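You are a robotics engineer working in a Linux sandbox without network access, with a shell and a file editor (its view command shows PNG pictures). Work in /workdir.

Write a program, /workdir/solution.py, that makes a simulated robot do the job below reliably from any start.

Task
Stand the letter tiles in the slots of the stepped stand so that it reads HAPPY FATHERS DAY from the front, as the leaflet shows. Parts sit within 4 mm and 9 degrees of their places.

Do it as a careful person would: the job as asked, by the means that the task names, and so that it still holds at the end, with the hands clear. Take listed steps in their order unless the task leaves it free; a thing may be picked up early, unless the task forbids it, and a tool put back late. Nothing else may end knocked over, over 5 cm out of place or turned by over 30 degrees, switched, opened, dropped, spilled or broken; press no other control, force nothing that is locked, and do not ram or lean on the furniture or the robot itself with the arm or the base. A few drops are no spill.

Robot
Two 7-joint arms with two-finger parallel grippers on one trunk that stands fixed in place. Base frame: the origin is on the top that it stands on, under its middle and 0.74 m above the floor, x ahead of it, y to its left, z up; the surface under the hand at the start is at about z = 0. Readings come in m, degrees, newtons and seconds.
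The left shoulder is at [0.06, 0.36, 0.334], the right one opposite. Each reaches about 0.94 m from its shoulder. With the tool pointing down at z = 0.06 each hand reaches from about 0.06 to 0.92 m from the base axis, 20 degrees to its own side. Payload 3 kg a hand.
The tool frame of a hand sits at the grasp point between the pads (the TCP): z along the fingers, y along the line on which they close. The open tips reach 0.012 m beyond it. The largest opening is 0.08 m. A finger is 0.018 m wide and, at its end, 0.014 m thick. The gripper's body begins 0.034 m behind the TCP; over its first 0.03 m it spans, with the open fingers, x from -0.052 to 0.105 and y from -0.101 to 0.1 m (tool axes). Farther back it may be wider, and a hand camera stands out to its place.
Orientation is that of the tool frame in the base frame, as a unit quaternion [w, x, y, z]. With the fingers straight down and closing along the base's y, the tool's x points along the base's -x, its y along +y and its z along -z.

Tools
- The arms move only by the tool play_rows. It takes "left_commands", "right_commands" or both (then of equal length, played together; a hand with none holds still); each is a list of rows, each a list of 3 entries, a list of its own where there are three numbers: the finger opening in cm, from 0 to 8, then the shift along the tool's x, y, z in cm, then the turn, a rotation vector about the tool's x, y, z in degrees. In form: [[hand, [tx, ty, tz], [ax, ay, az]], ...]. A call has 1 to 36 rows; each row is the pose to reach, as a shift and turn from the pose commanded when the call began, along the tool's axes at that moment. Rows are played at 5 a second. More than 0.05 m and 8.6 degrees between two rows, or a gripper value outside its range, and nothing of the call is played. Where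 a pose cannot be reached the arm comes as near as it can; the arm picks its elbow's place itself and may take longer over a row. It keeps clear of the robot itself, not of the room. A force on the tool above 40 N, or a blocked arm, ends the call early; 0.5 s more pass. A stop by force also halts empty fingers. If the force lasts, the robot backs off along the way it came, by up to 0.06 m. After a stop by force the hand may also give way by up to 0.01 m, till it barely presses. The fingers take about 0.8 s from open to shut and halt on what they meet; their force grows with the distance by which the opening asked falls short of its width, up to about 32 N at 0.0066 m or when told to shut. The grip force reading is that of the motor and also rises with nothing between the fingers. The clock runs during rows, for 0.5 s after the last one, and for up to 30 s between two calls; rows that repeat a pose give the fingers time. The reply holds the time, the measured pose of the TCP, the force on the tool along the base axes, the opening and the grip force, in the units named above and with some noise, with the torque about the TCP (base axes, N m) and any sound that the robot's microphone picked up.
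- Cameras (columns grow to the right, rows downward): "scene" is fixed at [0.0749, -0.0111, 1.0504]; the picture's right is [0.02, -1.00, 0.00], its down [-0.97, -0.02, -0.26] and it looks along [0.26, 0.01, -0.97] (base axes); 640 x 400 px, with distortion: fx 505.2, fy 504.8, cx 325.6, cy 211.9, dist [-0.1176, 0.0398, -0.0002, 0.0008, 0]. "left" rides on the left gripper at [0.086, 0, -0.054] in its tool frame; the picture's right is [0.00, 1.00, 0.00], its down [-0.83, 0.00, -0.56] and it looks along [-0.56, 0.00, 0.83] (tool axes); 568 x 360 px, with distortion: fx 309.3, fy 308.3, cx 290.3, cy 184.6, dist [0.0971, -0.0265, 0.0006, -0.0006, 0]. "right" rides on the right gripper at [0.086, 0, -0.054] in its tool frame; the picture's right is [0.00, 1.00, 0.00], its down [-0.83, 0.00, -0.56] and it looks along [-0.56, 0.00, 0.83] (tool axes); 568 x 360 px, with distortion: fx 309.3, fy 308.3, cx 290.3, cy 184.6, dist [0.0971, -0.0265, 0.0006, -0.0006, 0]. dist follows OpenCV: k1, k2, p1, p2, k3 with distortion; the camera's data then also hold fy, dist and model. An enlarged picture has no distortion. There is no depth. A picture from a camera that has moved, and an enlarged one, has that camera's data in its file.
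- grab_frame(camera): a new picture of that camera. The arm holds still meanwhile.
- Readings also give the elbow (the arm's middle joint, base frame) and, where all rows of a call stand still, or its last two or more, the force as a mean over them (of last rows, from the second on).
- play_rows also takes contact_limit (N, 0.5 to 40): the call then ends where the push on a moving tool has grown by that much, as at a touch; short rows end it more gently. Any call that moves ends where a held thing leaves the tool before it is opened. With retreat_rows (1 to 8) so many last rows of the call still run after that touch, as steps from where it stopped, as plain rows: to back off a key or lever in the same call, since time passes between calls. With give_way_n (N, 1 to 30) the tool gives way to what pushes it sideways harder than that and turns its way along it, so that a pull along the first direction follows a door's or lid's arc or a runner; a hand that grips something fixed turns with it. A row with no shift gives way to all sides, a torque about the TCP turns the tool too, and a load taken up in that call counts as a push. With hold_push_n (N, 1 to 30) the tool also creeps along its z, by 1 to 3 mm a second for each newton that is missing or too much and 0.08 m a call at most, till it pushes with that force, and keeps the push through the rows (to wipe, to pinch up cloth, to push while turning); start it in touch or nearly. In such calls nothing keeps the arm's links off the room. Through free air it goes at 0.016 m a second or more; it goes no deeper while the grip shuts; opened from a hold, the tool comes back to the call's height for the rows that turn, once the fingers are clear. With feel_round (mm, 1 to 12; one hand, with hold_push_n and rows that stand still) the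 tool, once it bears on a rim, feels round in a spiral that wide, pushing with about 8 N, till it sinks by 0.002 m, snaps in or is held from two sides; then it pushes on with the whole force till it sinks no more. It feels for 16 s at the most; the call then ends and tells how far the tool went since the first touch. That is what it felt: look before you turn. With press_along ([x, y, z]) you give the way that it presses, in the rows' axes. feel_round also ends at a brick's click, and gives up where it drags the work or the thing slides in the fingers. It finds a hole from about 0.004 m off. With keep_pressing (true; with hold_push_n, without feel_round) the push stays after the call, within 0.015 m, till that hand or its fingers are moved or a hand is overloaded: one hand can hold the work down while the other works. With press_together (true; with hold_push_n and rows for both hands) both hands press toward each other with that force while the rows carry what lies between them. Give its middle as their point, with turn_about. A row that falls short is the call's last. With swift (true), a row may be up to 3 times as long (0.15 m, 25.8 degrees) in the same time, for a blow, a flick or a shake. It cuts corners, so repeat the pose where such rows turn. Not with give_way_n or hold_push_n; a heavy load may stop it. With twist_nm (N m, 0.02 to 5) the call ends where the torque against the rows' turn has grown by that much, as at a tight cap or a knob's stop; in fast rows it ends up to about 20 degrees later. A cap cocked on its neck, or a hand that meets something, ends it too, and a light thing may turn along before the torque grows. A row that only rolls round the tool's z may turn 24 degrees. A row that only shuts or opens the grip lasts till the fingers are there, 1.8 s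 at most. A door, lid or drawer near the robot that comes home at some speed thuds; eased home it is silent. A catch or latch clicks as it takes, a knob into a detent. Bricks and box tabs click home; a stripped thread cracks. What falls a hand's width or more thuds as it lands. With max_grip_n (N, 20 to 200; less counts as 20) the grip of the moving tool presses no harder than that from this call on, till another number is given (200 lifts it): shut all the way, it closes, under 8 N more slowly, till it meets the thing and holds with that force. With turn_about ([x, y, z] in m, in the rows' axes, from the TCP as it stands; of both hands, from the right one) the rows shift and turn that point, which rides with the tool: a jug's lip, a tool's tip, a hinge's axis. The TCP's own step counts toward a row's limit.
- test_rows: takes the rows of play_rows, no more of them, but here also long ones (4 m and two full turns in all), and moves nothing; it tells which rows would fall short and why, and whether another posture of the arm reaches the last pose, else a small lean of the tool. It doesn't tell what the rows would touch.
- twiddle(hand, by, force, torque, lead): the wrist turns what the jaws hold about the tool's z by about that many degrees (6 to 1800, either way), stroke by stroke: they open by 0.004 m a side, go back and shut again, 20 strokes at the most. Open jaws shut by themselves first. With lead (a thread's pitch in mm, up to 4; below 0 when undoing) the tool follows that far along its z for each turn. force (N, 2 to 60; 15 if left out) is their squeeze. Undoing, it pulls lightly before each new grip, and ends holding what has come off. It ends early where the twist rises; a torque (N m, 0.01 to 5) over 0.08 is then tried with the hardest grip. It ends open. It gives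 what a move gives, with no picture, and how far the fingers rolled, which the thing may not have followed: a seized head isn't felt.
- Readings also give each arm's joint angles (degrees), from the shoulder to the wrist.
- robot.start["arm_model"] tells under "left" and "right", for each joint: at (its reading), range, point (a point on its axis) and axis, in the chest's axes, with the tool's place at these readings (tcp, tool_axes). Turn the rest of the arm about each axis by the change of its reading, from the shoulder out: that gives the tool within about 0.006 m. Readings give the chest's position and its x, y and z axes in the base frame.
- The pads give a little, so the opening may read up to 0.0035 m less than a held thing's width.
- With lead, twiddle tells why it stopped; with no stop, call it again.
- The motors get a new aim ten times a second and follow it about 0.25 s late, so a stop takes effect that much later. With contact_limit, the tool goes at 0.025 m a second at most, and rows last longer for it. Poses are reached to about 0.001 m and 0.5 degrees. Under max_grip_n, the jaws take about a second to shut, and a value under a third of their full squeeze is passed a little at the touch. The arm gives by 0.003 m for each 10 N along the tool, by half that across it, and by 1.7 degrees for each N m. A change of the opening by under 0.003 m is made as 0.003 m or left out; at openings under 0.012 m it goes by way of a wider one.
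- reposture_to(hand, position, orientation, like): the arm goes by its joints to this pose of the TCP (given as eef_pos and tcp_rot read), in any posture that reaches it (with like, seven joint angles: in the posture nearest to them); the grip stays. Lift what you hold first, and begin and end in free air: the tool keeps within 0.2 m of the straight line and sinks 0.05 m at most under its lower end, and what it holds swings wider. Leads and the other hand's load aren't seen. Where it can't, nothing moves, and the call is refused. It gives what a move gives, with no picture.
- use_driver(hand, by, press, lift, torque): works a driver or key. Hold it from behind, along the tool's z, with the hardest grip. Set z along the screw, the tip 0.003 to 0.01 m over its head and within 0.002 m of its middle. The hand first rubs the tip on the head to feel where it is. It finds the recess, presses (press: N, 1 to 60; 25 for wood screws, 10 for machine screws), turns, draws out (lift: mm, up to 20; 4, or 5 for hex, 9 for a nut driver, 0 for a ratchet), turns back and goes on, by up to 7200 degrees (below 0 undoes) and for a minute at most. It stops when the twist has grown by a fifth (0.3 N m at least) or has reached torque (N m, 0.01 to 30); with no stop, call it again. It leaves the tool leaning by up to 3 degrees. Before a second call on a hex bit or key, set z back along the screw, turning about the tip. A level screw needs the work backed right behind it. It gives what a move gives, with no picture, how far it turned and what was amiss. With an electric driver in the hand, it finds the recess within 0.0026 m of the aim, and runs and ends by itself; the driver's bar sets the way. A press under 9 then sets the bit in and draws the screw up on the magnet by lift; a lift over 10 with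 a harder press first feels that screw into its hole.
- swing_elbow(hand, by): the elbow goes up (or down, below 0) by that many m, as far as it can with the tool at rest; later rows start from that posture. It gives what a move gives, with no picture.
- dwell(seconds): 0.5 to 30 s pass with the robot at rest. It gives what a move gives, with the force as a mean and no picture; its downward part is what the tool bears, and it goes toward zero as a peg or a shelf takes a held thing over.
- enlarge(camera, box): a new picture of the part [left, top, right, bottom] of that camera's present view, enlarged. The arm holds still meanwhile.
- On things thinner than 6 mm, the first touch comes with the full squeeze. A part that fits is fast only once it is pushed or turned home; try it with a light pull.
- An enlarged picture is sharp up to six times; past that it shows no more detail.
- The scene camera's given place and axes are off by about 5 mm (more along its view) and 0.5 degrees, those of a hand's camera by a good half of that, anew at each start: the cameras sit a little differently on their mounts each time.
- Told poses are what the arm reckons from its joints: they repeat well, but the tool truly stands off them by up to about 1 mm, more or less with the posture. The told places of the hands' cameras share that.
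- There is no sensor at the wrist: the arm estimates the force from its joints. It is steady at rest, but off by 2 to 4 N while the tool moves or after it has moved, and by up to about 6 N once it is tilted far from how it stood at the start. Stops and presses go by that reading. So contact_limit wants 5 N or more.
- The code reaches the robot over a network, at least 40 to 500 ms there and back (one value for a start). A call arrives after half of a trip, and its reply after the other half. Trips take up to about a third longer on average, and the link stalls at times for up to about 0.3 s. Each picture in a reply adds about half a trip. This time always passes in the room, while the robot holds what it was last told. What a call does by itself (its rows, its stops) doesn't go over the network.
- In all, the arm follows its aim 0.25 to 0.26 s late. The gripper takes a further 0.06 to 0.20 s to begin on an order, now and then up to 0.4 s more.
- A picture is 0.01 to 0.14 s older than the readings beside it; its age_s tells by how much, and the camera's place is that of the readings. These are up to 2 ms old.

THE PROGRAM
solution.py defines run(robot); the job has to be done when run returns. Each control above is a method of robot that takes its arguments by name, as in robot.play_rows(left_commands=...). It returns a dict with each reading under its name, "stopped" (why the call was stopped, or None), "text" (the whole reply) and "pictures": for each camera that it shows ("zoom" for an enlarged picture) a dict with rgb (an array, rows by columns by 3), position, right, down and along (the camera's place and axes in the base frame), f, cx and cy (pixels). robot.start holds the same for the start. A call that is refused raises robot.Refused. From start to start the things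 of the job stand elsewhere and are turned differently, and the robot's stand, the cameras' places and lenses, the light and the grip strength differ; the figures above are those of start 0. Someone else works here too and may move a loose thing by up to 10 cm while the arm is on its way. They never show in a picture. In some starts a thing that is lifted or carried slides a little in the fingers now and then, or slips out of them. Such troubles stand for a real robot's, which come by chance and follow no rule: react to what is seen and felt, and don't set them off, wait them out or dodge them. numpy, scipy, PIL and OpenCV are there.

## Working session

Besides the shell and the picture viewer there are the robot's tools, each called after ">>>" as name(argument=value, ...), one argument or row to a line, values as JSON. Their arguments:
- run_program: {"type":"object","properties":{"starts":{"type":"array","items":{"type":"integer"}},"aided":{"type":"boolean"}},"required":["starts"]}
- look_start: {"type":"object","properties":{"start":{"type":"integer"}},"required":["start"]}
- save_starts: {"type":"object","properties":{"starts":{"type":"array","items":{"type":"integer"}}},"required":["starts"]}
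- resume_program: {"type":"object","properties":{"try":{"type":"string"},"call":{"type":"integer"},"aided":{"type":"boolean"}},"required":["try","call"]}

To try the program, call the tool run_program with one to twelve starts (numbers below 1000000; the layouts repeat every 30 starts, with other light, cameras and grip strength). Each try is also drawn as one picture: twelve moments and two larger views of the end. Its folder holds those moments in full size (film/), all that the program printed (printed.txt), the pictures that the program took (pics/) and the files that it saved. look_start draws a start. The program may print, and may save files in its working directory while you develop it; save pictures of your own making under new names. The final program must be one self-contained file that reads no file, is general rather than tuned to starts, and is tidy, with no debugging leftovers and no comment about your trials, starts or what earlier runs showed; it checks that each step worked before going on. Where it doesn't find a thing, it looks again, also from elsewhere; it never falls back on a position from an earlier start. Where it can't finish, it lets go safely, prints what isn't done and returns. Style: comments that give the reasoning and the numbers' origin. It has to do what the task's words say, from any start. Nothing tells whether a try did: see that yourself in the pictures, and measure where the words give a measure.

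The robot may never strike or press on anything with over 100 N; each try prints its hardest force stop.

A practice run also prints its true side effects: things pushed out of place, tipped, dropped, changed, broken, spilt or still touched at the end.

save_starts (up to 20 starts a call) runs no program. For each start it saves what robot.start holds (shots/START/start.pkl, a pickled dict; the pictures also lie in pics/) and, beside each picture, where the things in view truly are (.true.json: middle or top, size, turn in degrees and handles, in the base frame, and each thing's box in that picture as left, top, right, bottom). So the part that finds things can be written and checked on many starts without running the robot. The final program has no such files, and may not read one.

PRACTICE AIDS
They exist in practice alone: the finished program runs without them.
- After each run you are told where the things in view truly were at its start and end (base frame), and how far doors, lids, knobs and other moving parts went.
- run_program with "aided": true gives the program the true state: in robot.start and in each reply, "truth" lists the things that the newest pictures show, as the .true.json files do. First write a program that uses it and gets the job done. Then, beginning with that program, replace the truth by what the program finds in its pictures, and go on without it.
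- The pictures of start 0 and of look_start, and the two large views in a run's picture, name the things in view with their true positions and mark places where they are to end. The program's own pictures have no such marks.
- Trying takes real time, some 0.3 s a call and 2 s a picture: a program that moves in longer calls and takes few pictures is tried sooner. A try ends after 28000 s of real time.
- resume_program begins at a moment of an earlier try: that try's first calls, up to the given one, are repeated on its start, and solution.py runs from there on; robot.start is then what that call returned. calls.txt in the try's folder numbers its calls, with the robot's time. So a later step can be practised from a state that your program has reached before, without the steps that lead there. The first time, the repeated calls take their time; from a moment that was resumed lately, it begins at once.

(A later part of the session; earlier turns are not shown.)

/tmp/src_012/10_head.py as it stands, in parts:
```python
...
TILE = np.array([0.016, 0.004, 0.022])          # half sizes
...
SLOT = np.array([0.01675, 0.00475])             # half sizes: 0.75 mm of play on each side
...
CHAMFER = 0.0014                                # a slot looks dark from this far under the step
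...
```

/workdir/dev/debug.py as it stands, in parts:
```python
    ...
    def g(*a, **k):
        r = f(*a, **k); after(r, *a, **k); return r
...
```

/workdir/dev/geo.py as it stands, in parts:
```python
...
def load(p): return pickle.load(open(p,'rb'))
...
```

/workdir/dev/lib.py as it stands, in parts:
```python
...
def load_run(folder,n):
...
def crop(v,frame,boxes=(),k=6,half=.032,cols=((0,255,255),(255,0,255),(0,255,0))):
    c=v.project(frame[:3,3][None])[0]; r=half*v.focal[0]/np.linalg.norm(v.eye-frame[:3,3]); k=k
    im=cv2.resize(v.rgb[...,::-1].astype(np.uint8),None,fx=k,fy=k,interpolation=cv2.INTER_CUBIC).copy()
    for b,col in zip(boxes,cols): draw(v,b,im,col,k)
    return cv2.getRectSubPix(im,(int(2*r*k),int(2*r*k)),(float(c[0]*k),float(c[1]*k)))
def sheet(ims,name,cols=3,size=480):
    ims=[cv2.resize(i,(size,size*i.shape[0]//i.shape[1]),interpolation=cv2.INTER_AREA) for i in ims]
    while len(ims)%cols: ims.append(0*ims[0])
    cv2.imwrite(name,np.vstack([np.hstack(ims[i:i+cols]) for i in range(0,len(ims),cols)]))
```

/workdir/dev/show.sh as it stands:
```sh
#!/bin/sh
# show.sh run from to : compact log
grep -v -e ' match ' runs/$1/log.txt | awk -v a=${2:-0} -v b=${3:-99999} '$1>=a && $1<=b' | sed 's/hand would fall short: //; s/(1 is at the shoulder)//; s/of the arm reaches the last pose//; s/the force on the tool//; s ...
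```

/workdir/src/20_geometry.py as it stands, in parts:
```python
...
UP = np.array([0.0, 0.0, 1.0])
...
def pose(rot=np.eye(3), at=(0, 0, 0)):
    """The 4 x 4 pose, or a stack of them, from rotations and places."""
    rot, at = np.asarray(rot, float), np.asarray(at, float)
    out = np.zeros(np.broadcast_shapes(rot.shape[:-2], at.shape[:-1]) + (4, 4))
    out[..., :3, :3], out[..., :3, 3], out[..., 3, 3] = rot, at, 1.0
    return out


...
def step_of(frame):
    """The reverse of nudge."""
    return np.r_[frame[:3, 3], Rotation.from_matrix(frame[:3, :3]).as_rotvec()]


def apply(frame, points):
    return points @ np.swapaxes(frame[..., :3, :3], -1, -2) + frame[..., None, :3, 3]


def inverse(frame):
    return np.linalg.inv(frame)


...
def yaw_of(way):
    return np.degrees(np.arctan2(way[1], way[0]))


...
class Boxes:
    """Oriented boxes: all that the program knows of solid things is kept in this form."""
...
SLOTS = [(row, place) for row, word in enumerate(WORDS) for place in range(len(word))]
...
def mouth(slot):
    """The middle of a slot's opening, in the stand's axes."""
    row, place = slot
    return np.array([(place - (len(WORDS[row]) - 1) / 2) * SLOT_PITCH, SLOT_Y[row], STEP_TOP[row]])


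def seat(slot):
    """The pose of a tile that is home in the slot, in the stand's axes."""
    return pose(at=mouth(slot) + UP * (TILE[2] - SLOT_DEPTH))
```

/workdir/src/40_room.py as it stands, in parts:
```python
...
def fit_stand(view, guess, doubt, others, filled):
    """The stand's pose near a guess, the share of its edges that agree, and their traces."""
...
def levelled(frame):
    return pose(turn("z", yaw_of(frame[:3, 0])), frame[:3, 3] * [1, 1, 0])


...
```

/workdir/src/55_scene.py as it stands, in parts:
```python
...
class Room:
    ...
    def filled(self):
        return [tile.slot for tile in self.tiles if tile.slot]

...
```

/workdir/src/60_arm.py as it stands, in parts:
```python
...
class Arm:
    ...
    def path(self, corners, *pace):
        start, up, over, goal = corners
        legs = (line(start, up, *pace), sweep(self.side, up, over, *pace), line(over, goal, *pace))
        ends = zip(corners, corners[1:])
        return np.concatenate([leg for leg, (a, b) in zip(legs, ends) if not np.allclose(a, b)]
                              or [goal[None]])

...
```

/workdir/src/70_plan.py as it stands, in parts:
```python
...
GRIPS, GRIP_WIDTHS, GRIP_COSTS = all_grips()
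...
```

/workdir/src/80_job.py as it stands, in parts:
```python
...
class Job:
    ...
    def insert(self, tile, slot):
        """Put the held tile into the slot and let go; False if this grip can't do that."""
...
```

```bash
cd /workdir && W=150 sh dev/show.sh 014_start5 476 590 | grep -v -e 'STOP'; cat dev/lib.py | head -17; cat dev/t_see.py
```

```text
 476 stand v57 0.96 [-0.1 0.1 -0.2] [-0.1 -0.1 0. ]
 476 tile v57 0.85 [-0.1 -0.6 -0.3] [-1.2 0.3 -0.7]
 476 claim F (1, 0) True
 476 CHOOSE (1, 2) T [ 334. -289. 27.] z[-0. 0. 10.] y[10. -0. 0.] read left x lean 0 blind g199 slot
 486 tile v58 0.93 [-0. 0.9 -0.2] [ 1.2 -0.2 -0.2]
 501 tile v59 0.91 [ 0.4 -0.7 -2.6] [-0.7 -0.3 0.2]
 501 stand v59 0.88 [ 0.5 -0. -0.2] [-0.1 -0.1 0. ]
 509 tile v60 1.00 [-0.5 0.3 -0.5] [ 1.6 -0.1 0. ]
 509 stand v60 0.84 [-0. 0.4 -0.1] [ 0.1 -0.1 -0. ]
 512 play ended [ 0.1 -0.2 -7.9] [-0.1 0.1 -0. ] [-2.5, -0.2, -1.5] [71.1, 13.2, -6.7, 144.7, 6.1, 21.8, -48.3]
 513 tile v61 1.00 [ 0.1 0.3 -0.2] [ 0.2 0.1 -0. ]
 513 stand v61 0.71 [-0.1 0.1 -0. ] [0.1 0. 0.1]
 516 play ended [-0.4 0.3 -7.5] [ 0.2 -0.1 0.2] [-0.1, -0.9, -0.5] [70.4, 13.1, -6.0, 144.7, 6.9, 21.8, -49.2]
 517 tile v62 1.00 [ 0. -0. 0.4] [-0. -0.2 -0. ]
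 517 stand v62 0.69 [-0.2 -0.4 0. ] [ 0.1 0. -0. ]
 519 play ended [ 0.6 -0.2 -8.9] [-0. -0.1 -0.3] [-1.8, 1.5, -1.1] [70.4, 13.0, -5.9, 144.7, 6.7, 21.9, -48.4]
 520 tile v63 1.00 [ 0.1 0.1 -0.3] [-0.1 0.1 0. ]
 520 stand v63 0.85 [0.2 0.3 0. ] [ 0.1 -0.1 -0. ]
 522 play ended [ 0.1 0.3 -7.9] [ 0.1 -0. 0. ] [-0.2, -0.1, 0.3] [70.1, 13.1, -5.7, 144.7, 6.4, 21.8, -48.7]
 524 tile v64 0.92 [-0.2 0.2 0. ] [ 0.1 -0.2 0. ]
 524 stand v64 0.81 [ 0.2 0. -0.1] [ 0.1 -0. 0. ]
 536 tile v65 0.92 [-0.4 -1.8 1.3] [-1.9 -0. -0. ]
 544 tile v66 1.00 [0.2 0.6 0.3] [ 0. 0.1 -0.4]
 544 claim T None True
 544 CHOOSE (1, 2) T [ 300. -180. 22.] z[-0. -0. 10.] y[ 5. -9. 0.] read left x lean 0 blind g199 slot
 551 tile v67 1.00 [-0.1 0.1 -0.2] [-0.4 -0.1 0.3]
 569 tile v68 1.00 [ 0. 0.1 -1.3] [ 1.2 -0.2 -0.2]
 569 stand v68 0.91 [-0.2 -0.3 -0.4] [-0. -0.1 0. ]
 577 tile v69 1.00 [-0.1 0.4 0.5] [ 1.1 -0.4 0.1]
 577 stand v69 0.79 [0.1 0.1 0.2] [ 0. -0. -0.]
 580 play ended [-0.3 -0.1 -7.8] [ 0. -0.3 -0. ] [-0.2, -0.3, -0.4] [68.6, 13.4, -4.2, 145.1, 9.0, 20.3, -50.9]
 581 tile v70 1.00 [ 0. -0. -0.1] [ 0.3 -0. 0.1]
 581 stand v70 0.72 [0. 0.1 0. ] [ 0.1 -0. 0. ]
 588 tile v71 0.95 [-0.5 0.3 0.2] [ 1.2 0.6 -0.9]
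 588 stand v71 0.85 [ 0.1 -0. -0.3] [-0. -0.1 0. ]
 588 claim T (1, 2) True
 588 CHOOSE (1, 4) E [ 420. -288. 27.] z[ 0. 0. 10.] y[10. 0. 0.] read left x lean 0 blind g199 slot
import sys,glob,pickle,json,time,os
W='/workdir/'
for f in sorted(glob.glob(W+'src/*.py')):
    exec(compile(open(f).read(),f,'exec'))
np.set_printoptions(precision=3,suppress=True,linewidth=200)
if 'hand_boxes' not in globals():
    def hand_boxes(w):
        h=w/2; sp=[]
        for s in(-1,1): sp+=[(-.011,.011,s*(h-.001),s*(h+.016),-.006,.013),(-.012,.012,s*h,s*(h+.027),-.034,-.006)]
        return Boxes.spanning(*sp)
def tool_of(st,side):
    q=st[side+'_tcp_rot']; return pose(Rotation.from_quat([q[1],q[2],q[3],q[0]]).as_matrix(),st[side+'_eef_pos'])
def load_view(path,side,cam):
    d=pickle.load(open(path,'rb')); t=tool_of(d['st'],side)
    v=View(d['pic'],cam,hand_boxes(d['st'][side+'_grip_width']).moved(t)); v.tool=t; return v
def tpose(t): return pose(turn('z',t['yaw']),t['centre'])
STARTS=(12,20,24,36,53,67)
"""re-run the logged single-view tile fits of a run"""
import sys,re; sys.path.insert(0,'/workdir/dev')
from lib import *
F=sys.argv[1]; only=set(map(int,sys.argv[2:])); ims=[]; cur=''; done=set(); t0=time.time(); G=[]
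for l in open(F+'/log.txt'):
    if 'CHOOSE (' in l: cur=l.split()[4]
    k=re.search(r'tile v(\d+) (\S+) \[(.*?)\] \[(.*?)\]',l)
    if not k: continue
    n=int(k.group(1))
    if n in done or (only and n not in only): continue
    done.add(n); v,r=load_run(F,n)
    prior=v.fit@inverse(nudge(np.r_[np.array(k.group(3).split(),float)/1000,np.radians(np.array(k.group(4).split(),float))]))
    t=min([t for t in r.tiles if t.letter==cur],key=lambda t:np.linalg.norm(t.frame[:3,3]-prior[:3,3])*(1 if t.resting else 0.01)); t.resting=False
    held=len(v.d['load'])>0
    if held: prior=v.tool@v.d['load'][0]
    doubt=np.array([.0007,.0007,.003,.04,.04,.02]) if held else np.array([.003,.003,.002,.03,.03,.06])
    ev=Evidence(v,cur,r,np.linalg.norm(v.eye-prior[:3,3]))
    f,g=match_tile([ev],raised(prior,np.repeat((0,-.004,-.008) if held else (0,0,0),2)),doubt,r,prior); G.append(g)
    s=step_of(inverse(prior)@f)
    if only or g<.7 or g<float(k.group(2))-.15:
        print(n,cur,'held' if held else '','was',k.group(2),'now %.2f'%g,(s[:3]*1000).round(1),np.degrees(s[3:]).round(1),'z %.1f'%(f[2,3]*1000))
        im=cv2.resize(crop(v,f,[Boxes(f,TILE)],k=4,half=.045),(360,360)); cv2.putText(im,'%d %.2f'%(n,g),(5,20),0,.7,(0,255,0),2); ims.append(im)
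print(len(G),np.percentile(G,[5,25,50]),'%.0fs'%(time.time()-t0))
if ims: sheet(ims[:16],'/tmp/o.png',4,360)
```

```bash
cd /workdir && sed -n 28,70p dev/lib.py; python3 - <<'E'
import sys; sys.path.insert(0,'dev')
from lib import *
d=pickle.load(open('runs/014_start5/v061.pkl','rb'))
for t in d['truth']: print({k:v for k,v in t.items() if k not in('box','boxes')})
E
```

```text
            for b in(1,2,4):
                if not i&b: cv2.line(im,tuple((c[i]*16).astype(int)),tuple((c[i|b]*16).astype(int)),col,1,cv2.LINE_AA,4)
    return im
def load_run(folder,n):
    d=pickle.load(open(f'{folder}/v{n:03d}.pkl','rb')); cam=Camera(); cam.mount=d['mount']; cam.cast=d['cast']
    v=View(d['pic'],cam,fingers(d['width']-.001,d['width']+.002).moved(d['tool'])); v.tool=d['tool']; v.n=n; v.d=d
    r=Room(); s=d['room']; r.stand=s['stand']; r.racks=Boxes(*s['racks']); r.leaflet=Boxes(*s['leaflet']); r.spots=s['spots']; r.unseen=Boxes(*s['unseen'])
    for t in s['tiles']:
        k=Tile(t['letter'],t['frame']); k.__dict__.update(t); r.tiles.append(k)
    f=f'{folder}/v{n:03d}_fit.pkl'
    v.fit=pickle.load(open(f,'rb')) if os.path.exists(f) else None
    return v,r
def crop(v,frame,boxes=(),k=6,half=.032,cols=((0,255,255),(255,0,255),(0,255,0))):
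    c=v.project(frame[:3,3][None])[0]; r=half*v.focal[0]/np.linalg.norm(v.eye-frame[:3,3]); k=k
    im=cv2.resize(v.rgb[...,::-1].astype(np.uint8),None,fx=k,fy=k,interpolation=cv2.INTER_CUBIC).copy()
    for b,col in zip(boxes,cols): draw(v,b,im,col,k)
    return cv2.getRectSubPix(im,(int(2*r*k),int(2*r*k)),(float(c[0]*k),float(c[1]*k)))
def sheet(ims,name,cols=3,size=480):
    ims=[cv2.resize(i,(size,size*i.shape[0]//i.shape[1]),interpolation=cv2.INTER_AREA) for i in ims]
    while len(ims)%cols: ims.append(0*ims[0])
    cv2.imwrite(name,np.vstack([np.hstack(ims[i:i+cols]) for i in range(0,len(ims),cols)]))
{'name': 'letter stand', 'centre': [0.304, -0.059, 0.039], 'size': [0.294, 0.138, 0.078], 'yaw': -17.0, 'tilt': 0, 'foot_top_z': [0.0, 0.078]}
{'name': 'letter tile', 'centre': [0.25, 0.168, 0.027], 'size': [0.032, 0.008, 0.044], 'yaw': -90.0, 'tilt': 0, 'foot_top_z': [0.005, 0.049]}
{'name': 'letter tile', 'centre': [0.335, -0.351, 0.027], 'size': [0.032, 0.008, 0.044], 'yaw': -90.0, 'tilt': 0, 'foot_top_z': [0.005, 0.049]}
{'name': 'letter tile', 'centre': [0.437, 0.268, 0.018], 'size': [0.032, 0.008, 0.044], 'yaw': -39.0, 'tilt': 90, 'foot_top_z': [0.014, 0.022]}
{'name': 'letter tile', 'centre': [0.315, -0.023, 0.089], 'size': [0.032, 0.008, 0.044], 'yaw': -17.0, 'tilt': 0, 'foot_top_z': [0.067, 0.111]}
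{'name': 'letter tile', 'centre': [0.25, 0.23, 0.027], 'size': [0.032, 0.008, 0.044], 'yaw': -90.0, 'tilt': 0, 'foot_top_z': [0.005, 0.049]}
{'name': 'letter tile', 'centre': [0.187, -0.032, 0.061], 'size': [0.032, 0.008, 0.044], 'yaw': -17.0, 'tilt': 0, 'foot_top_z': [0.039, 0.083]}
{'name': 'letter tile', 'centre': [0.335, 0.168, 0.027], 'size': [0.032, 0.008, 0.044], 'yaw': -90.0, 'tilt': 0, 'foot_top_z': [0.005, 0.049]}
{'name': 'letter tile', 'centre': [0.264, -0.056, 0.076], 'size': [0.032, 0.008, 0.044], 'yaw': -17.0, 'tilt': 2, 'foot_top_z': [0.054, 0.098]}
{'name': 'letter tile', 'centre': [0.24, 0.0, 0.089], 'size': [0.032, 0.008, 0.044], 'yaw': -18.0, 'tilt': 0, 'foot_top_z': [0.067, 0.111]}
{'name': 'letter tile', 'centre': [0.42, -0.289, 0.027], 'size': [0.032, 0.008, 0.044], 'yaw': -90.0, 'tilt': 0, 'foot_top_z': [0.005, 0.049]}
{'name': 'letter tile', 'centre': [0.335, 0.292, 0.027], 'size': [0.032, 0.008, 0.044], 'yaw': -90.0, 'tilt': 0, 'foot_top_z': [0.005, 0.049]}
{'name': 'letter tile', 'centre': [0.25, -0.382, 0.027], 'size': [0.032, 0.008, 0.044], 'yaw': -90.0, 'tilt': 0, 'foot_top_z': [0.005, 0.049]}
{'name': 'letter tile', 'centre': [0.42, 0.199, 0.027], 'size': [0.032, 0.008, 0.044], 'yaw': -90.0, 'tilt': 0, 'foot_top_z': [0.005, 0.049]}
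{'name': 'letter tile', 'centre': [0.277, -0.012, 0.089], 'size': [0.032, 0.008, 0.044], 'yaw': -17.0, 'tilt': 0, 'foot_top_z': [0.067, 0.111]}
{'name': 'letter tile', 'centre': [0.392, -0.046, 0.089], 'size': [0.032, 0.008, 0.044], 'yaw': -17.0, 'tilt': 0, 'foot_top_z': [0.067, 0.111]}
```

```bash
cd /workdir && cat > dev/t_ins.py <<'E'
"""overlay of held tile and slot rims in logged views: t_ins.py RUN row place n..."""
import sys; sys.path.insert(0,'/workdir/dev')
from lib import *
F=sys.argv[1]; slot=(int(sys.argv[2]),int(sys.argv[3])); ims=[]
for n in map(int,sys.argv[4:]):
    v,r=load_run(F,n)
    st,share,tr=fit_stand(v,levelled(r.stand),np.array([0.001, 0.001, 0.0003, 0.002, 0.002, 0.006]),r.leaflet+r.racks+Boxes(v.fit,TILE),r.filled())
    rims=Boxes([st@pose(at=mouth(s)-UP*CHAMFER) for s in SLOTS],[(SLOT[0],SLOT[1],0)]*15)
    rel=inverse(st@seat(slot))@v.fit
    print(n,'%.2f'%share,(step_of(rel)[:3]*1000).round(2),np.degrees(step_of(rel)[3:]).round(1),'bottom',(apply(rel,np.array([[0,0,-TILE[2]]]))*1000).round(2),'stand',(st[:3,3]*1000).round(1))
    ims.append(crop(v,st@pose(at=mouth(slot)+UP*.012),[Boxes(v.fit,TILE),rims],k=5,half=.045))
    ims.append(crop(v,st@pose(at=mouth(slot)+UP*.012),[],k=5,half=.045))
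sheet(ims,'/tmp/o.png',2,600)
E
python3 dev/t_ins.py runs/014_start5 1 2 60 61 62 63 64 69 70; python3 dev/t_ins.py runs/014_start5 1 2 61
```

```text
60 0.84 [-0.18  0.09 14.2 ] [ 1.  -0.1  0. ] bottom [[-0.12  0.5  -7.8 ]] stand [305.  -59.3  -0.1]
61 0.71 [ 0.17  0.24 14.15] [ 0.3 -0.1 -0.1] bottom [[ 0.21  0.35 -7.85]] stand [304.9 -59.2  -0. ]
62 0.69 [ 0.25  0.79 15.38] [-0.1 -0.  -0.2] bottom [[ 0.25  0.77 -6.62]] stand [304.7 -59.5   0. ]
63 0.85 [-0.45 -1.68 15.37] [-0.1  0.1 -0.2] bottom [[-0.51 -1.73 -6.63]] stand [304.9 -59.3   0. ]
64 0.81 [-0.13 -0.32 15.94] [ 0.  -0.1 -0. ] bottom [[-0.07 -0.32 -6.06]] stand [305.1 -59.3  -0.1]
69 0.79 [-0.57  0.16 14.76] [ 1.  -0.5 -0. ] bottom [[-0.38  0.56 -7.24]] stand [305.  -59.4   0.2]
70 0.72 [ 0.28  0.22 15.2 ] [0.5 0.  0.1] bottom [[ 0.26  0.43 -6.8 ]] stand [305.  -59.4   0. ]
61 0.71 [ 0.17  0.24 14.15] [ 0.3 -0.1 -0.1] bottom [[ 0.21  0.35 -7.85]] stand [304.9 -59.2  -0. ]
```

View /tmp/o.png

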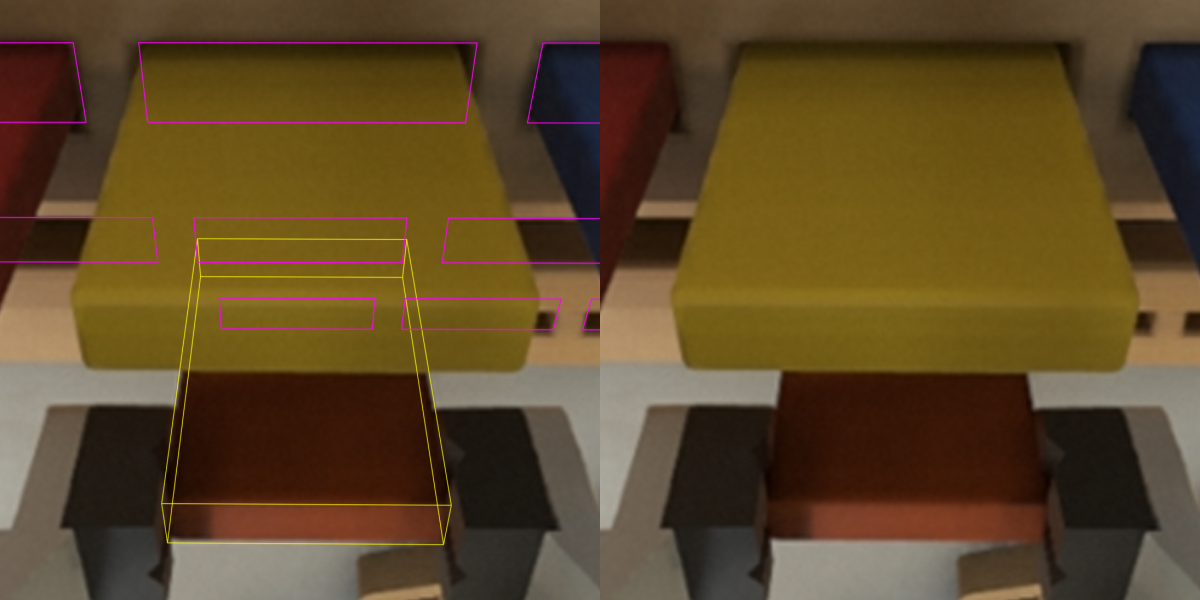

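```bash
cd /workdir; ls runs | tr '\n' ' '
```

```text
002_start1 004_start0 005_start11 006_start0 007_start2 008_start1 008_start10 008_start3 008_start5 008_start8 008_start9 009_start0 010_start12 010_start20 010_start24 010_start36 010_start53 010_start67 011_start0 012_start0 013_start0 014_start0 014_start11 014_start5 
```

```bash
cd /workdir && W=130 sh dev/show.sh 014_start5 1150 99999 | grep -v -e ' tile v' -e ' stand v' -e 'test:' -e ' tests' -e 'search' -e 'changed by' -e 'play ended' | head -60
```

```text
 1150 claim A None True
 1150 CHOOSE (1, 1) A [ 302. -179. 23.] z[-0. -0. 10.] y[ 5. -9. 0.] read left y lean 0 blind g686 slot
 1225 claim A None True
 1237 CHOOSE (1, 1) A [ 300. -180. 22.] z[-0. -0. 10.] y[ 5. -9. -0.] read left y lean 0 blind g686 slot
 1302 claim A None True
 1302 CHOOSE (1, 1) A [ 300. -180. 24.] z[-0. -0. 10.] y[ 5. -9. 0.] read left y lean 0 blind g686 slot
 1347 STOP stopped in row 4 (left hand): passed its limit a None
 1369 claim A None True
 1369 CHOOSE (1, 1) A [ 298. -180. 22.] z[-0. -0. 10.] y[ 5. -9. -0.] read left y lean 0 blind g686 slot
 1435 claim A None True
 1435 CHOOSE (1, 1) A [ 299. -180. 22.] z[-0. -0. 10.] y[ 5. -9. 0.] read left y lean 0 blind g686 slot
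 1500 claim A None True
 1511 CHOOSE (1, 3) H [250. 168. 27.] z[ 0. 0. 10.] y[10. -0. 0.] right y lean 10 blind g627 slot
 1575 claim H (1, 3) True
 1575 CHOOSE (1, 5) R [335. 291. 27.] z[ 0. 0. 10.] y[10. -0. 0.] read right y lean 0 blind g621 slot
 1621 claim R None True
 1637 CHOOSE (1, 5) R [540. 202. 22.] z[ 0. -0. 10.] y[ 9. 5. -0.] read left y lean 0 blind g686 slot
 1696 claim R None True
 1696 CHOOSE (1, 5) R [499. 260. 22.] z[-0. -0. 10.] y[ 5. -9. -0.] read left y lean 0 blind g620 slot
 1743 claim R (1, 5) True
 1743 CHOOSE (2, 0) D [419. 198. 27.] z[ 0. 0. 10.] y[10. -0. 0.] read left x lean 10 blind g203 slot
 1784 claim D None True
 1784 CHOOSE (2, 0) D [540. 201. 22.] z[ 0. -0. 10.] y[ 0. -10. -0.] read left x lean 10 blind g203 slot
 1855 claim D None True
 1855 CHOOSE (2, 0) D [500. 262. 24.] z[-1. 0. 10.] y[-9. 5. -1.] read left x lean 10 blind g203 slot
 1899 claim D None True
 1899 CHOOSE (2, 0) D [540. 201. 23.] z[ 0. -1. 10.] y[ 0. -10. -1.] read left x lean 10 blind g203 slot
 1947 claim D None True
 1958 CHOOSE (2, 0) D [540. 200. 22.] z[ 0. -0. 10.] y[ -0. -10. -0.] read left x lean 10 blind g203 slot
 2027 claim D None True
 2027 CHOOSE (2, 0) D [502. 261. 23.] z[-0. 0. 10.] y[-10. -0. -0.] read left x lean 10 blind g203 slot
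 2071 claim D None True
 2071 CHOOSE (2, 0) D [539. 201. 23.] z[-0. -1. 10.] y[ 0. -10. -1.] read left x lean 10 blind g203 slot
 2119 claim D None True
 2119 CHOOSE (2, 0) D [540. 200. 23.] z[ 0. -1. 10.] y[ 0. -10. -1.] read left x lean 10 blind g203 slot
 2168 claim D None True
 2168 CHOOSE (2, 0) D [540. 201. 23.] z[ 0. -1. 10.] y[ -0. -10. -1.] read left x lean 20 blind g207 slot
 2213 MISHAP the D didn't stay where it was put
 2213 MISHAP the D is neither in the slot nor in the fingers
 2253 FOUND D [251. -99. 33.] z[ 0. 0. 10.] y[ 3. 10. 0.] True
 2253 claim D (2, 0) True
 2266 CHOOSE (2, 2) Y [250. 229. 27.] z[ 0. 0. 10.] y[10. 0. 0.] right x lean 20 front g185 slot
 2304 claim Y (2, 2) True
 2319 CHOOSE (2, 1) A [ 299. -180. 22.] z[-0. -0. 10.] y[ 5. -9. -0.] read left x lean 0 blind g198 slot
 2363 claim A None True
 2363 CHOOSE (2, 1) A [ 335. -350. 27.] z[ 0. 0. 10.] y[10. -0. 0.] read left x lean 10 blind g202 slot
 2385 MISHAP there is no place to set the A down
 2461 FOUND A [ 335. -350. 27.] z[-0. 0. 10.] y[10. -0. 0.] True
 2461 claim A None True
 2477 CHOOSE (2, 1) A [ 335. -350. 27.] z[-0. 0. 10.] y[10. -0. 0.] read left x lean 20 front g184 slot
 2547 claim A None True
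 2547 CHOOSE (2, 1) A [ 299. -178. 21.] z[-0. -0. 10.] y[ 5. -9. -0.] read left x lean 10 blind g202 slot
 2626 claim A None True
 2639 CHOOSE (2, 1) A [ 460. -199. 21.] z[-0. 0. 10.] y[ 9. -5. 0.] read left x lean 10 blind g202 slot
 2703 STOP stopped in row 15 (left hand): the held thing left the tool; the comma thud
 2703 MISHAP the tile left the fingers
 2742 FOUND A [479. 2. 4.] z[ 9. 4. -0.] y[ -0. -0. -10.] True
 2742 claim A None True
 2742 CHOOSE none (2, 1)
 2779 INSPECT True
```

```bash
cd /workdir && cat > dev/t_err.py <<'E'
"""errors of held-tile estimates relative to the stand, against truth: t_err.py RUN from to"""
import sys,re; sys.path.insert(0,'/workdir/dev')
from lib import *
F=sys.argv[1]; a,b=map(int,sys.argv[2:4]); seen=set()
for l in open(F+'/log.txt'):
    c=int(l.split()[0])
    if not a<=c<=b: continue
    if 'CHOOSE (' in l: print(' '.join(l.split()[:5]),' '.join(l.split()[-7:]))
    if 'play ended' in l: print('      stop',l.split(']')[0].split('[')[1])
    k=re.search(r'tile v(\d+) (\S+)',l)
    if not k or k.group(1) in seen: continue
    seen.add(k.group(1)); n=int(k.group(1)); d=pickle.load(open(f'{F}/v{n:03d}.pkl','rb')); f=pickle.load(open(f'{F}/v{n:03d}_fit.pkl','rb'))
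    ts=[t for t in d['truth'] if 'tile' in t['name']]
    t=min(ts,key=lambda t:np.linalg.norm(f[:3,3]-t['centre']))
    e=(f[:3,3]-t['centre'])@f[:3,:3]*1000
    tilt=np.degrees(np.arcsin(f[2,:2]))
    print('  v%d %s g%s err(tile axes)'%(n,'H' if len(d['load']) else '-',k.group(2)),e.round(1),'est tilt',tilt.round(1),'true tilt',t['tilt'],'yaw err %.1f'%((yaw_of(f[:3,0])-t['yaw']+90)%180-90),'z',t['centre'][2])
E
python3 dev/t_err.py runs/014_start5 838 1012; python3 dev/t_err.py runs/014_start5 1743 1860
```

```text
838 CHOOSE (1, 1) A left y lean 0 blind g616 slot
  v94 - g0.88 err(tile axes) [-0.5 -0.4 -0.9] est tilt [-0.9  1.3] true tilt 0 yaw err -0.7 z 0.1
  v95 H g0.90 err(tile axes) [0.4 0.1 0.4] est tilt [1.5 0.1] true tilt 1 yaw err 0.4 z 0.148
  v96 H g0.81 err(tile axes) [1.  1.1 1. ] est tilt [1.3 1.8] true tilt 0 yaw err 0.3 z 0.075
      stop  0.2  0.1 -9.1
  v97 H g0.88 err(tile axes) [1.4 0.4 0.6] est tilt [ 1.2 -0.9] true tilt 1 yaw err 0.4 z 0.075
      stop  0.1  0.3 -9. 
  v98 H g0.88 err(tile axes) [1.3 0.8 1.2] est tilt [ 0.  -0.3] true tilt 2 yaw err 1.0 z 0.075
      stop  -0.9  -0.3 -10.6
  v99 H g0.97 err(tile axes) [2.3 0.6 1.1] est tilt [0.7 0.8] true tilt 1 yaw err 0.3 z 0.075
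      stop   0.    0.5 -11. 
  v100 H g1.00 err(tile axes) [1.8 0.8 1.5] est tilt [0.2 0.5] true tilt 2 yaw err 0.5 z 0.075
  v101 H g0.90 err(tile axes) [2.3 0.7 1.4] est tilt [ 0.2 -0.5] true tilt 2 yaw err -0.7 z 0.049
  v102 - g0.98 err(tile axes) [ 1.  -0.2  0.2] est tilt [ 0.5 -0.5] true tilt 0 yaw err -0.3 z 0.022
900 CHOOSE (1, 1) A left y lean 0 blind g620 slot
  v103 - g0.98 err(tile axes) [0.9 0.  0.1] est tilt [ 0.4 -0.4] true tilt 0 yaw err 0.3 z 0.022
  v104 H g0.94 err(tile axes) [ 0.5  0.1 -0.2] est tilt [0.5 0.5] true tilt 0 yaw err -0.3 z 0.144
  v105 H g1.00 err(tile axes) [0.6 0.  1.4] est tilt [ 0.7 -0.5] true tilt 1 yaw err 0.3 z 0.075
      stop  0.3  0.4 -9.1
  v106 H g1.00 err(tile axes) [1.7 0.7 0.3] est tilt [0.4 1.3] true tilt 1 yaw err 0.4 z 0.076
      stop  0.3  0.3 -7.5
  v107 H g1.00 err(tile axes) [2.1 1.2 1. ] est tilt [ 0.6 -0.1] true tilt 1 yaw err 1.1 z 0.075
      stop  0.   0.1 -8.3
  v108 H g0.85 err(tile axes) [1.5 0.7 0.8] est tilt [ 0.2 -0.8] true tilt 1 yaw err 0.7 z 0.075
      stop -0.7 -0.2 -9. 
  v109 H g0.93 err(tile axes) [2.5 0.8 1. ] est tilt [-0.4  0. ] true tilt 2 yaw err 0.6 z 0.075
  v110 H g0.91 err(tile axes) [1.7 0.3 2.8] est tilt [-1.6 -0.6] true tilt 1 yaw err -0.0 z 0.048
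      stop  0.1  0.1 -3.1
  v111 - g1.00 err(tile axes) [0.8 0.2 0.5] est tilt [ 0.4 -0.3] true tilt 0 yaw err -0.2 z 0.022
962 CHOOSE (1, 1) A left y lean 0 blind g620 slot
  v112 - g1.00 err(tile axes) [0.4 0.2 0.3] est tilt [ 0.2 -0.1] true tilt 0 yaw err 0.1 z 0.022
  v113 H g0.97 err(tile axes) [1.3 0.5 1.7] est tilt [-1.2 -0.5] true tilt 1 yaw err 0.4 z 0.147
  v114 H g0.85 err(tile axes) [1.6 0.6 2.1] est tilt [ 0.4 -0. ] true tilt 1 yaw err -0.0 z 0.074
      stop  0.8 -0.3 -7. 
  v115 H g0.93 err(tile axes) [1.7 0.6 2.5] est tilt [0.5 0.9] true tilt 1 yaw err 0.3 z 0.074
      stop -0.6  0.8 -8.7
  v116 H g0.79 err(tile axes) [ 2.  -0.3  3.5] est tilt [-0.9 -0.4] true tilt 0 yaw err 0.7 z 0.073
      stop  0.6 -0.1 -8.4
  v117 H g1.00 err(tile axes) [2.4 0.  3.2] est tilt [-0.4  0.3] true tilt 1 yaw err 0.6 z 0.073
      stop  0.7  0.5 -8.6
  v118 H g0.94 err(tile axes) [2.  0.2 2.5] est tilt [0.7 0.1] true tilt 2 yaw err -0.0 z 0.073
  v209 - g1.00 err(tile axes) [ 0.5  0.3 -0.1] est tilt [0.5 0.8] true tilt 0 yaw err 0.1 z 0.061
1743 CHOOSE (2, 0) D left x lean 10 blind g203 slot
  v210 - g1.00 err(tile axes) [-0.1  0.1  0. ] est tilt [-0.1  0.6] true tilt 0 yaw err 0.0 z 0.027
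  v211 H g0.45 err(tile axes) [ 2.3 -1.6  1.5] est tilt [-0.6  7.1] true tilt 1 yaw err 0.0 z 0.147
  v212 H g0.89 err(tile axes) [-0.2 -1.1 -0.4] est tilt [ 0.1 -0.4] true tilt 0 yaw err -0.8 z 0.05
  v213 - g0.89 err(tile axes) [ 0.  -1.7  0.4] est tilt [ 0.2 -2.2] true tilt 0 yaw err -0.1 z 0.022
1784 CHOOSE (2, 0) D left x lean 10 blind g203 slot
  v214 - g0.95 err(tile axes) [ 0.3 -1.5  0.4] est tilt [ 0.3 -2. ] true tilt 0 yaw err -0.0 z 0.022
  v215 H g0.58 err(tile axes) [-0.2 -0.2 -1.5] est tilt [-0.4  2.2] true tilt 2 yaw err 0.3 z 0.147
  v216 H g0.74 err(tile axes) [-0.4 -0.5 -1.8] est tilt [0.6 4. ] true tilt 1 yaw err 0.5 z 0.048
      stop  0.3 -0.2 -2.8
  v217 H g0.55 err(tile axes) [-0.6 -0.  -0.9] est tilt [0.3 0.5] true tilt 4 yaw err -0.3 z 0.049
      stop  0.1  0.  -2.9
  v218 H g0.61 err(tile axes) [-0.4  0.6 -1.7] est tilt [0.4 0.3] true tilt 5 yaw err 0.3 z 0.05
      stop -0.3  0.4 -4.6
  v219 H g0.61 err(tile axes) [-0.  -0.2 -0.9] est tilt [-0.  -1.8] true tilt 5 yaw err 0.4 z 0.049
      stop  0.7 -0.5 -3.6
  v220 H g0.76 err(tile axes) [-0.6  0.  -1.4] est tilt [0.1 0.5] true tilt 3 yaw err -0.0 z 0.049
  v221 H g0.62 err(tile axes) [ 0.2 -1.2 -0.5] est tilt [-0.2 -3.6] true tilt 4 yaw err -0.1 z 0.053
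  v222 - g0.98 err(tile axes) [ 0.9 -0.5  1.6] est tilt [ 0.2 -4.8] true tilt 0 yaw err 0.4 z 0.022
1855 CHOOSE (2, 0) D left x lean 10 blind g203 slot
```

```bash
cd /workdir && cat > dev/t_slide.py <<'E'
"""truth minus prediction at the first held view of each carry"""
import sys,re; sys.path.insert(0,'/workdir/dev')
from lib import *
for F in sys.argv[1:]:
  first=False; out=[]
  for l in open(F+'/log.txt'):
    if 'CHOOSE (' in l: first=True; g=int(re.search(r' g(\d+) ',l).group(1)); w=l.split()
    if 'left the tool' in l:
        G=GRIPS[g]; out.append('DROP %s d%.0f'%('xyz'[abs(G[:3,1]).argmax()],1000*(TILE[2]-apply(G,np.array([[-.009,0,.012],[.009,0,.012]]))[:,2].min())))
    k=re.search(r'tile v(\d+) (\S+)',l)
    if not k or not first: continue
    n=int(k.group(1)); d=pickle.load(open(f'{F}/v{n:03d}.pkl','rb'))
    if not len(d['load']): continue
    first=False; f=d['tool']@d['load'][0]
    t=min([t for t in d['truth'] if 'tile' in t['name']],key=lambda t:np.linalg.norm(f[:3,3]-t['centre']))
    e=(t['centre']-f[:3,3])@f[:3,:3]*1000; G=GRIPS[g]
    out.append('%s d%.0f (%.1f %.1f %.1f) t%d/%.0f'%('xyz'[abs(G[:3,1]).argmax()],1000*(TILE[2]-apply(G,np.array([[-.009,0,.012],[.009,0,.012]]))[:,2].min()),*e,t['tilt'],np.degrees(np.arccos(abs(f[2,2])))))
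  print(F); print(' | '.join(out))
E
python3 dev/t_slide.py runs/014_start5 runs/014_start11 runs/014_start0
```

```text
runs/014_start5
x d14 (-0.2 1.4 -0.3) t1/0 | x d14 (0.3 -0.6 -0.8) t1/0 | x d14 (-1.0 2.0 -0.2) t1/0 | x d8 (-0.6 -0.8 -0.7) t1/0 | DROP y d14 | x d14 (-0.8 -0.7 -4.0) t2/0 | x d14 (0.4 -0.7 -3.1) t1/0 | x d14 (0.2 0.3 -0.8) t1/0 | x d14 (0.3 0.2 0.5) t2/0 | x d14 (-0.4 2.9 -0.8) t3/0 | x d14 (-0.2 3.3 0.4) t4/0 | y d8 (-0.3 -0.5 -1.8) t1/0 | DROP y d8 | y d8 (0.9 0.6 1.7) t1/0 | y d14 (-0.7 0.0 -2.9) t0/0 | y d14 (-0.8 0.3 0.1) t1/0 | y d14 (-0.3 -0.1 -0.5) t0/0 | y d14 (-0.7 0.2 0.5) t1/0 | y d14 (0.2 0.7 -0.5) t1/0 | y d14 (0.2 0.5 0.0) t1/0 | y d14 (3.0 0.6 -1.6) t4/0 | y d14 (0.2 -0.2 0.2) t1/0 | y d14 (0.3 0.4 0.2) t1/0 | y d14 (-0.6 0.1 -1.8) t1/0 | y d14 (-1.6 0.6 -0.9) t1/0 | y d14 (-0.1 -0.2 0.5) t0/0 | y d14 (-0.1 0.2 -0.2) t0/0 | x d14 (0.3 0.3 0.1) t1/0 | x d14 (0.3 1.0 0.9) t2/0 | x d14 (0.2 1.0 -1.6) t5/0 | x d14 (0.3 2.9 -0.3) t5/0 | x d14 (-0.1 1.6 0.2) t1/0 | x d14 (0.2 1.4 -1.6) t5/0 | x d14 (-0.3 1.7 -0.7) t4/0 | x d14 (0.2 2.2 -0.9) t4/0 | x d14 (0.3 2.2 -0.6) t4/0 | x d14 (-0.7 2.1 -0.3) t1/0 | x d8 (1.2 0.4 -0.1) t0/0 | x d8 (0.5 -0.2 -0.1) t2/0 | x d8 (0.1 2.0 0.9) t1/0 | x d8 (0.6 1.1 -2.6) t1/0 | DROP x d8
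runs/014_start11
x d14 (0.3 0.3 -0.2) t1/0 | DROP x d14 | x d14 (0.2 -0.1 -0.2) t1/0 | y d14 (2.2 -0.1 -0.6) t1/0 | DROP x d14 | z d22 (1.0 0.7 -0.4) t90/90 | z d22 (-0.3 0.5 0.1) t90/90 | z d22 (-0.1 -0.2 -0.8) t90/90 | z d22 (-1.0 0.1 -0.4) t90/90 | x d21 (0.1 -0.5 0.0) t180/0 | x d30 (0.1 0.9 -0.5) t179/0 | y d36 (-0.6 -0.1 1.3) t90/90 | x d14 (0.1 0.4 0.1) t1/0 | y d14 (1.5 0.5 -0.6) t0/0 | y d14 (-1.1 -0.4 -1.9) t2/0 | z d22 (-2.9 0.5 -0.4) t90/90 | y d14 (0.7 0.1 1.4) t0/0 | y d14 (-1.1 0.3 -4.8) t5/0 | y d14 (-1.4 0.3 -0.1) t1/0 | x d14 (0.2 1.1 0.1) t3/0 | x d14 (0.6 -0.6 0.7) t2/0 | x d14 (0.3 0.4 1.7) t2/0 | x d14 (0.3 -0.7 0.7) t1/0 | y d8 (-0.6 0.6 0.4) t1/0 | x d14 (-0.3 -0.7 -0.1) t1/0 | y d14 (-0.6 -0.2 -1.3) t1/0 | x d14 (0.5 1.2 -0.7) t1/0 | x d14 (-0.3 -1.1 0.8) t2/0 | y d14 (-1.9 -0.1 0.1) t1/0 | y d14 (-2.4 0.0 -3.7) t0/0 | y d14 (-4.0 0.1 -3.5) t2/0 | y d14 (-2.4 0.1 -4.3) t0/0 | y d14 (-3.6 -0.3 -3.5) t1/0 | y d14 (-2.1 -0.4 -2.5) t1/0 | y d14 (-2.1 0.0 -3.9) t1/0 | y d14 (-3.8 -0.0 -4.0) t2/0 | y d14 (-4.6 -0.3 -4.0) t1/0 | y d14 (-3.2 0.2 -4.5) t0/0 | y d14 (-5.2 -0.3 -4.0) t2/0 | y d14 (-6.8 -0.4 -4.6) t2/0 | y d14 (1.6 -0.1 -0.7) t1/0 | y d14 (-2.7 -0.2 -3.2) t1/0 | y d14 (-2.9 -0.0 -2.3) t4/0 | y d14 (-2.7 0.1 -3.9) t5/0 | y d14 (-1.9 -0.1 -1.7) t2/0 | y d14 (-3.1 -0.3 -3.3) t3/0 | y d14 (-4.6 -0.7 -4.1) t2/0 | y d14 (-4.0 0.2 -4.3) t2/0 | y d14 (-1.0 0.2 -2.8) t1/0 | y d14 (-4.3 -0.3 -4.1) t1/0 | DROP y d14 | z d22 (1.1 0.9 0.8) t90/90 | y d8 (1.3 0.4 -2.9) t1/0
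runs/014_start0
x d14 (-1.3 0.5 -0.2) t2/0 | x d14 (-1.5 0.3 0.3) t2/0 | x d14 (-0.5 -0.7 0.0) t1/0 | x d8 (-0.4 0.1 -0.4) t0/0
```

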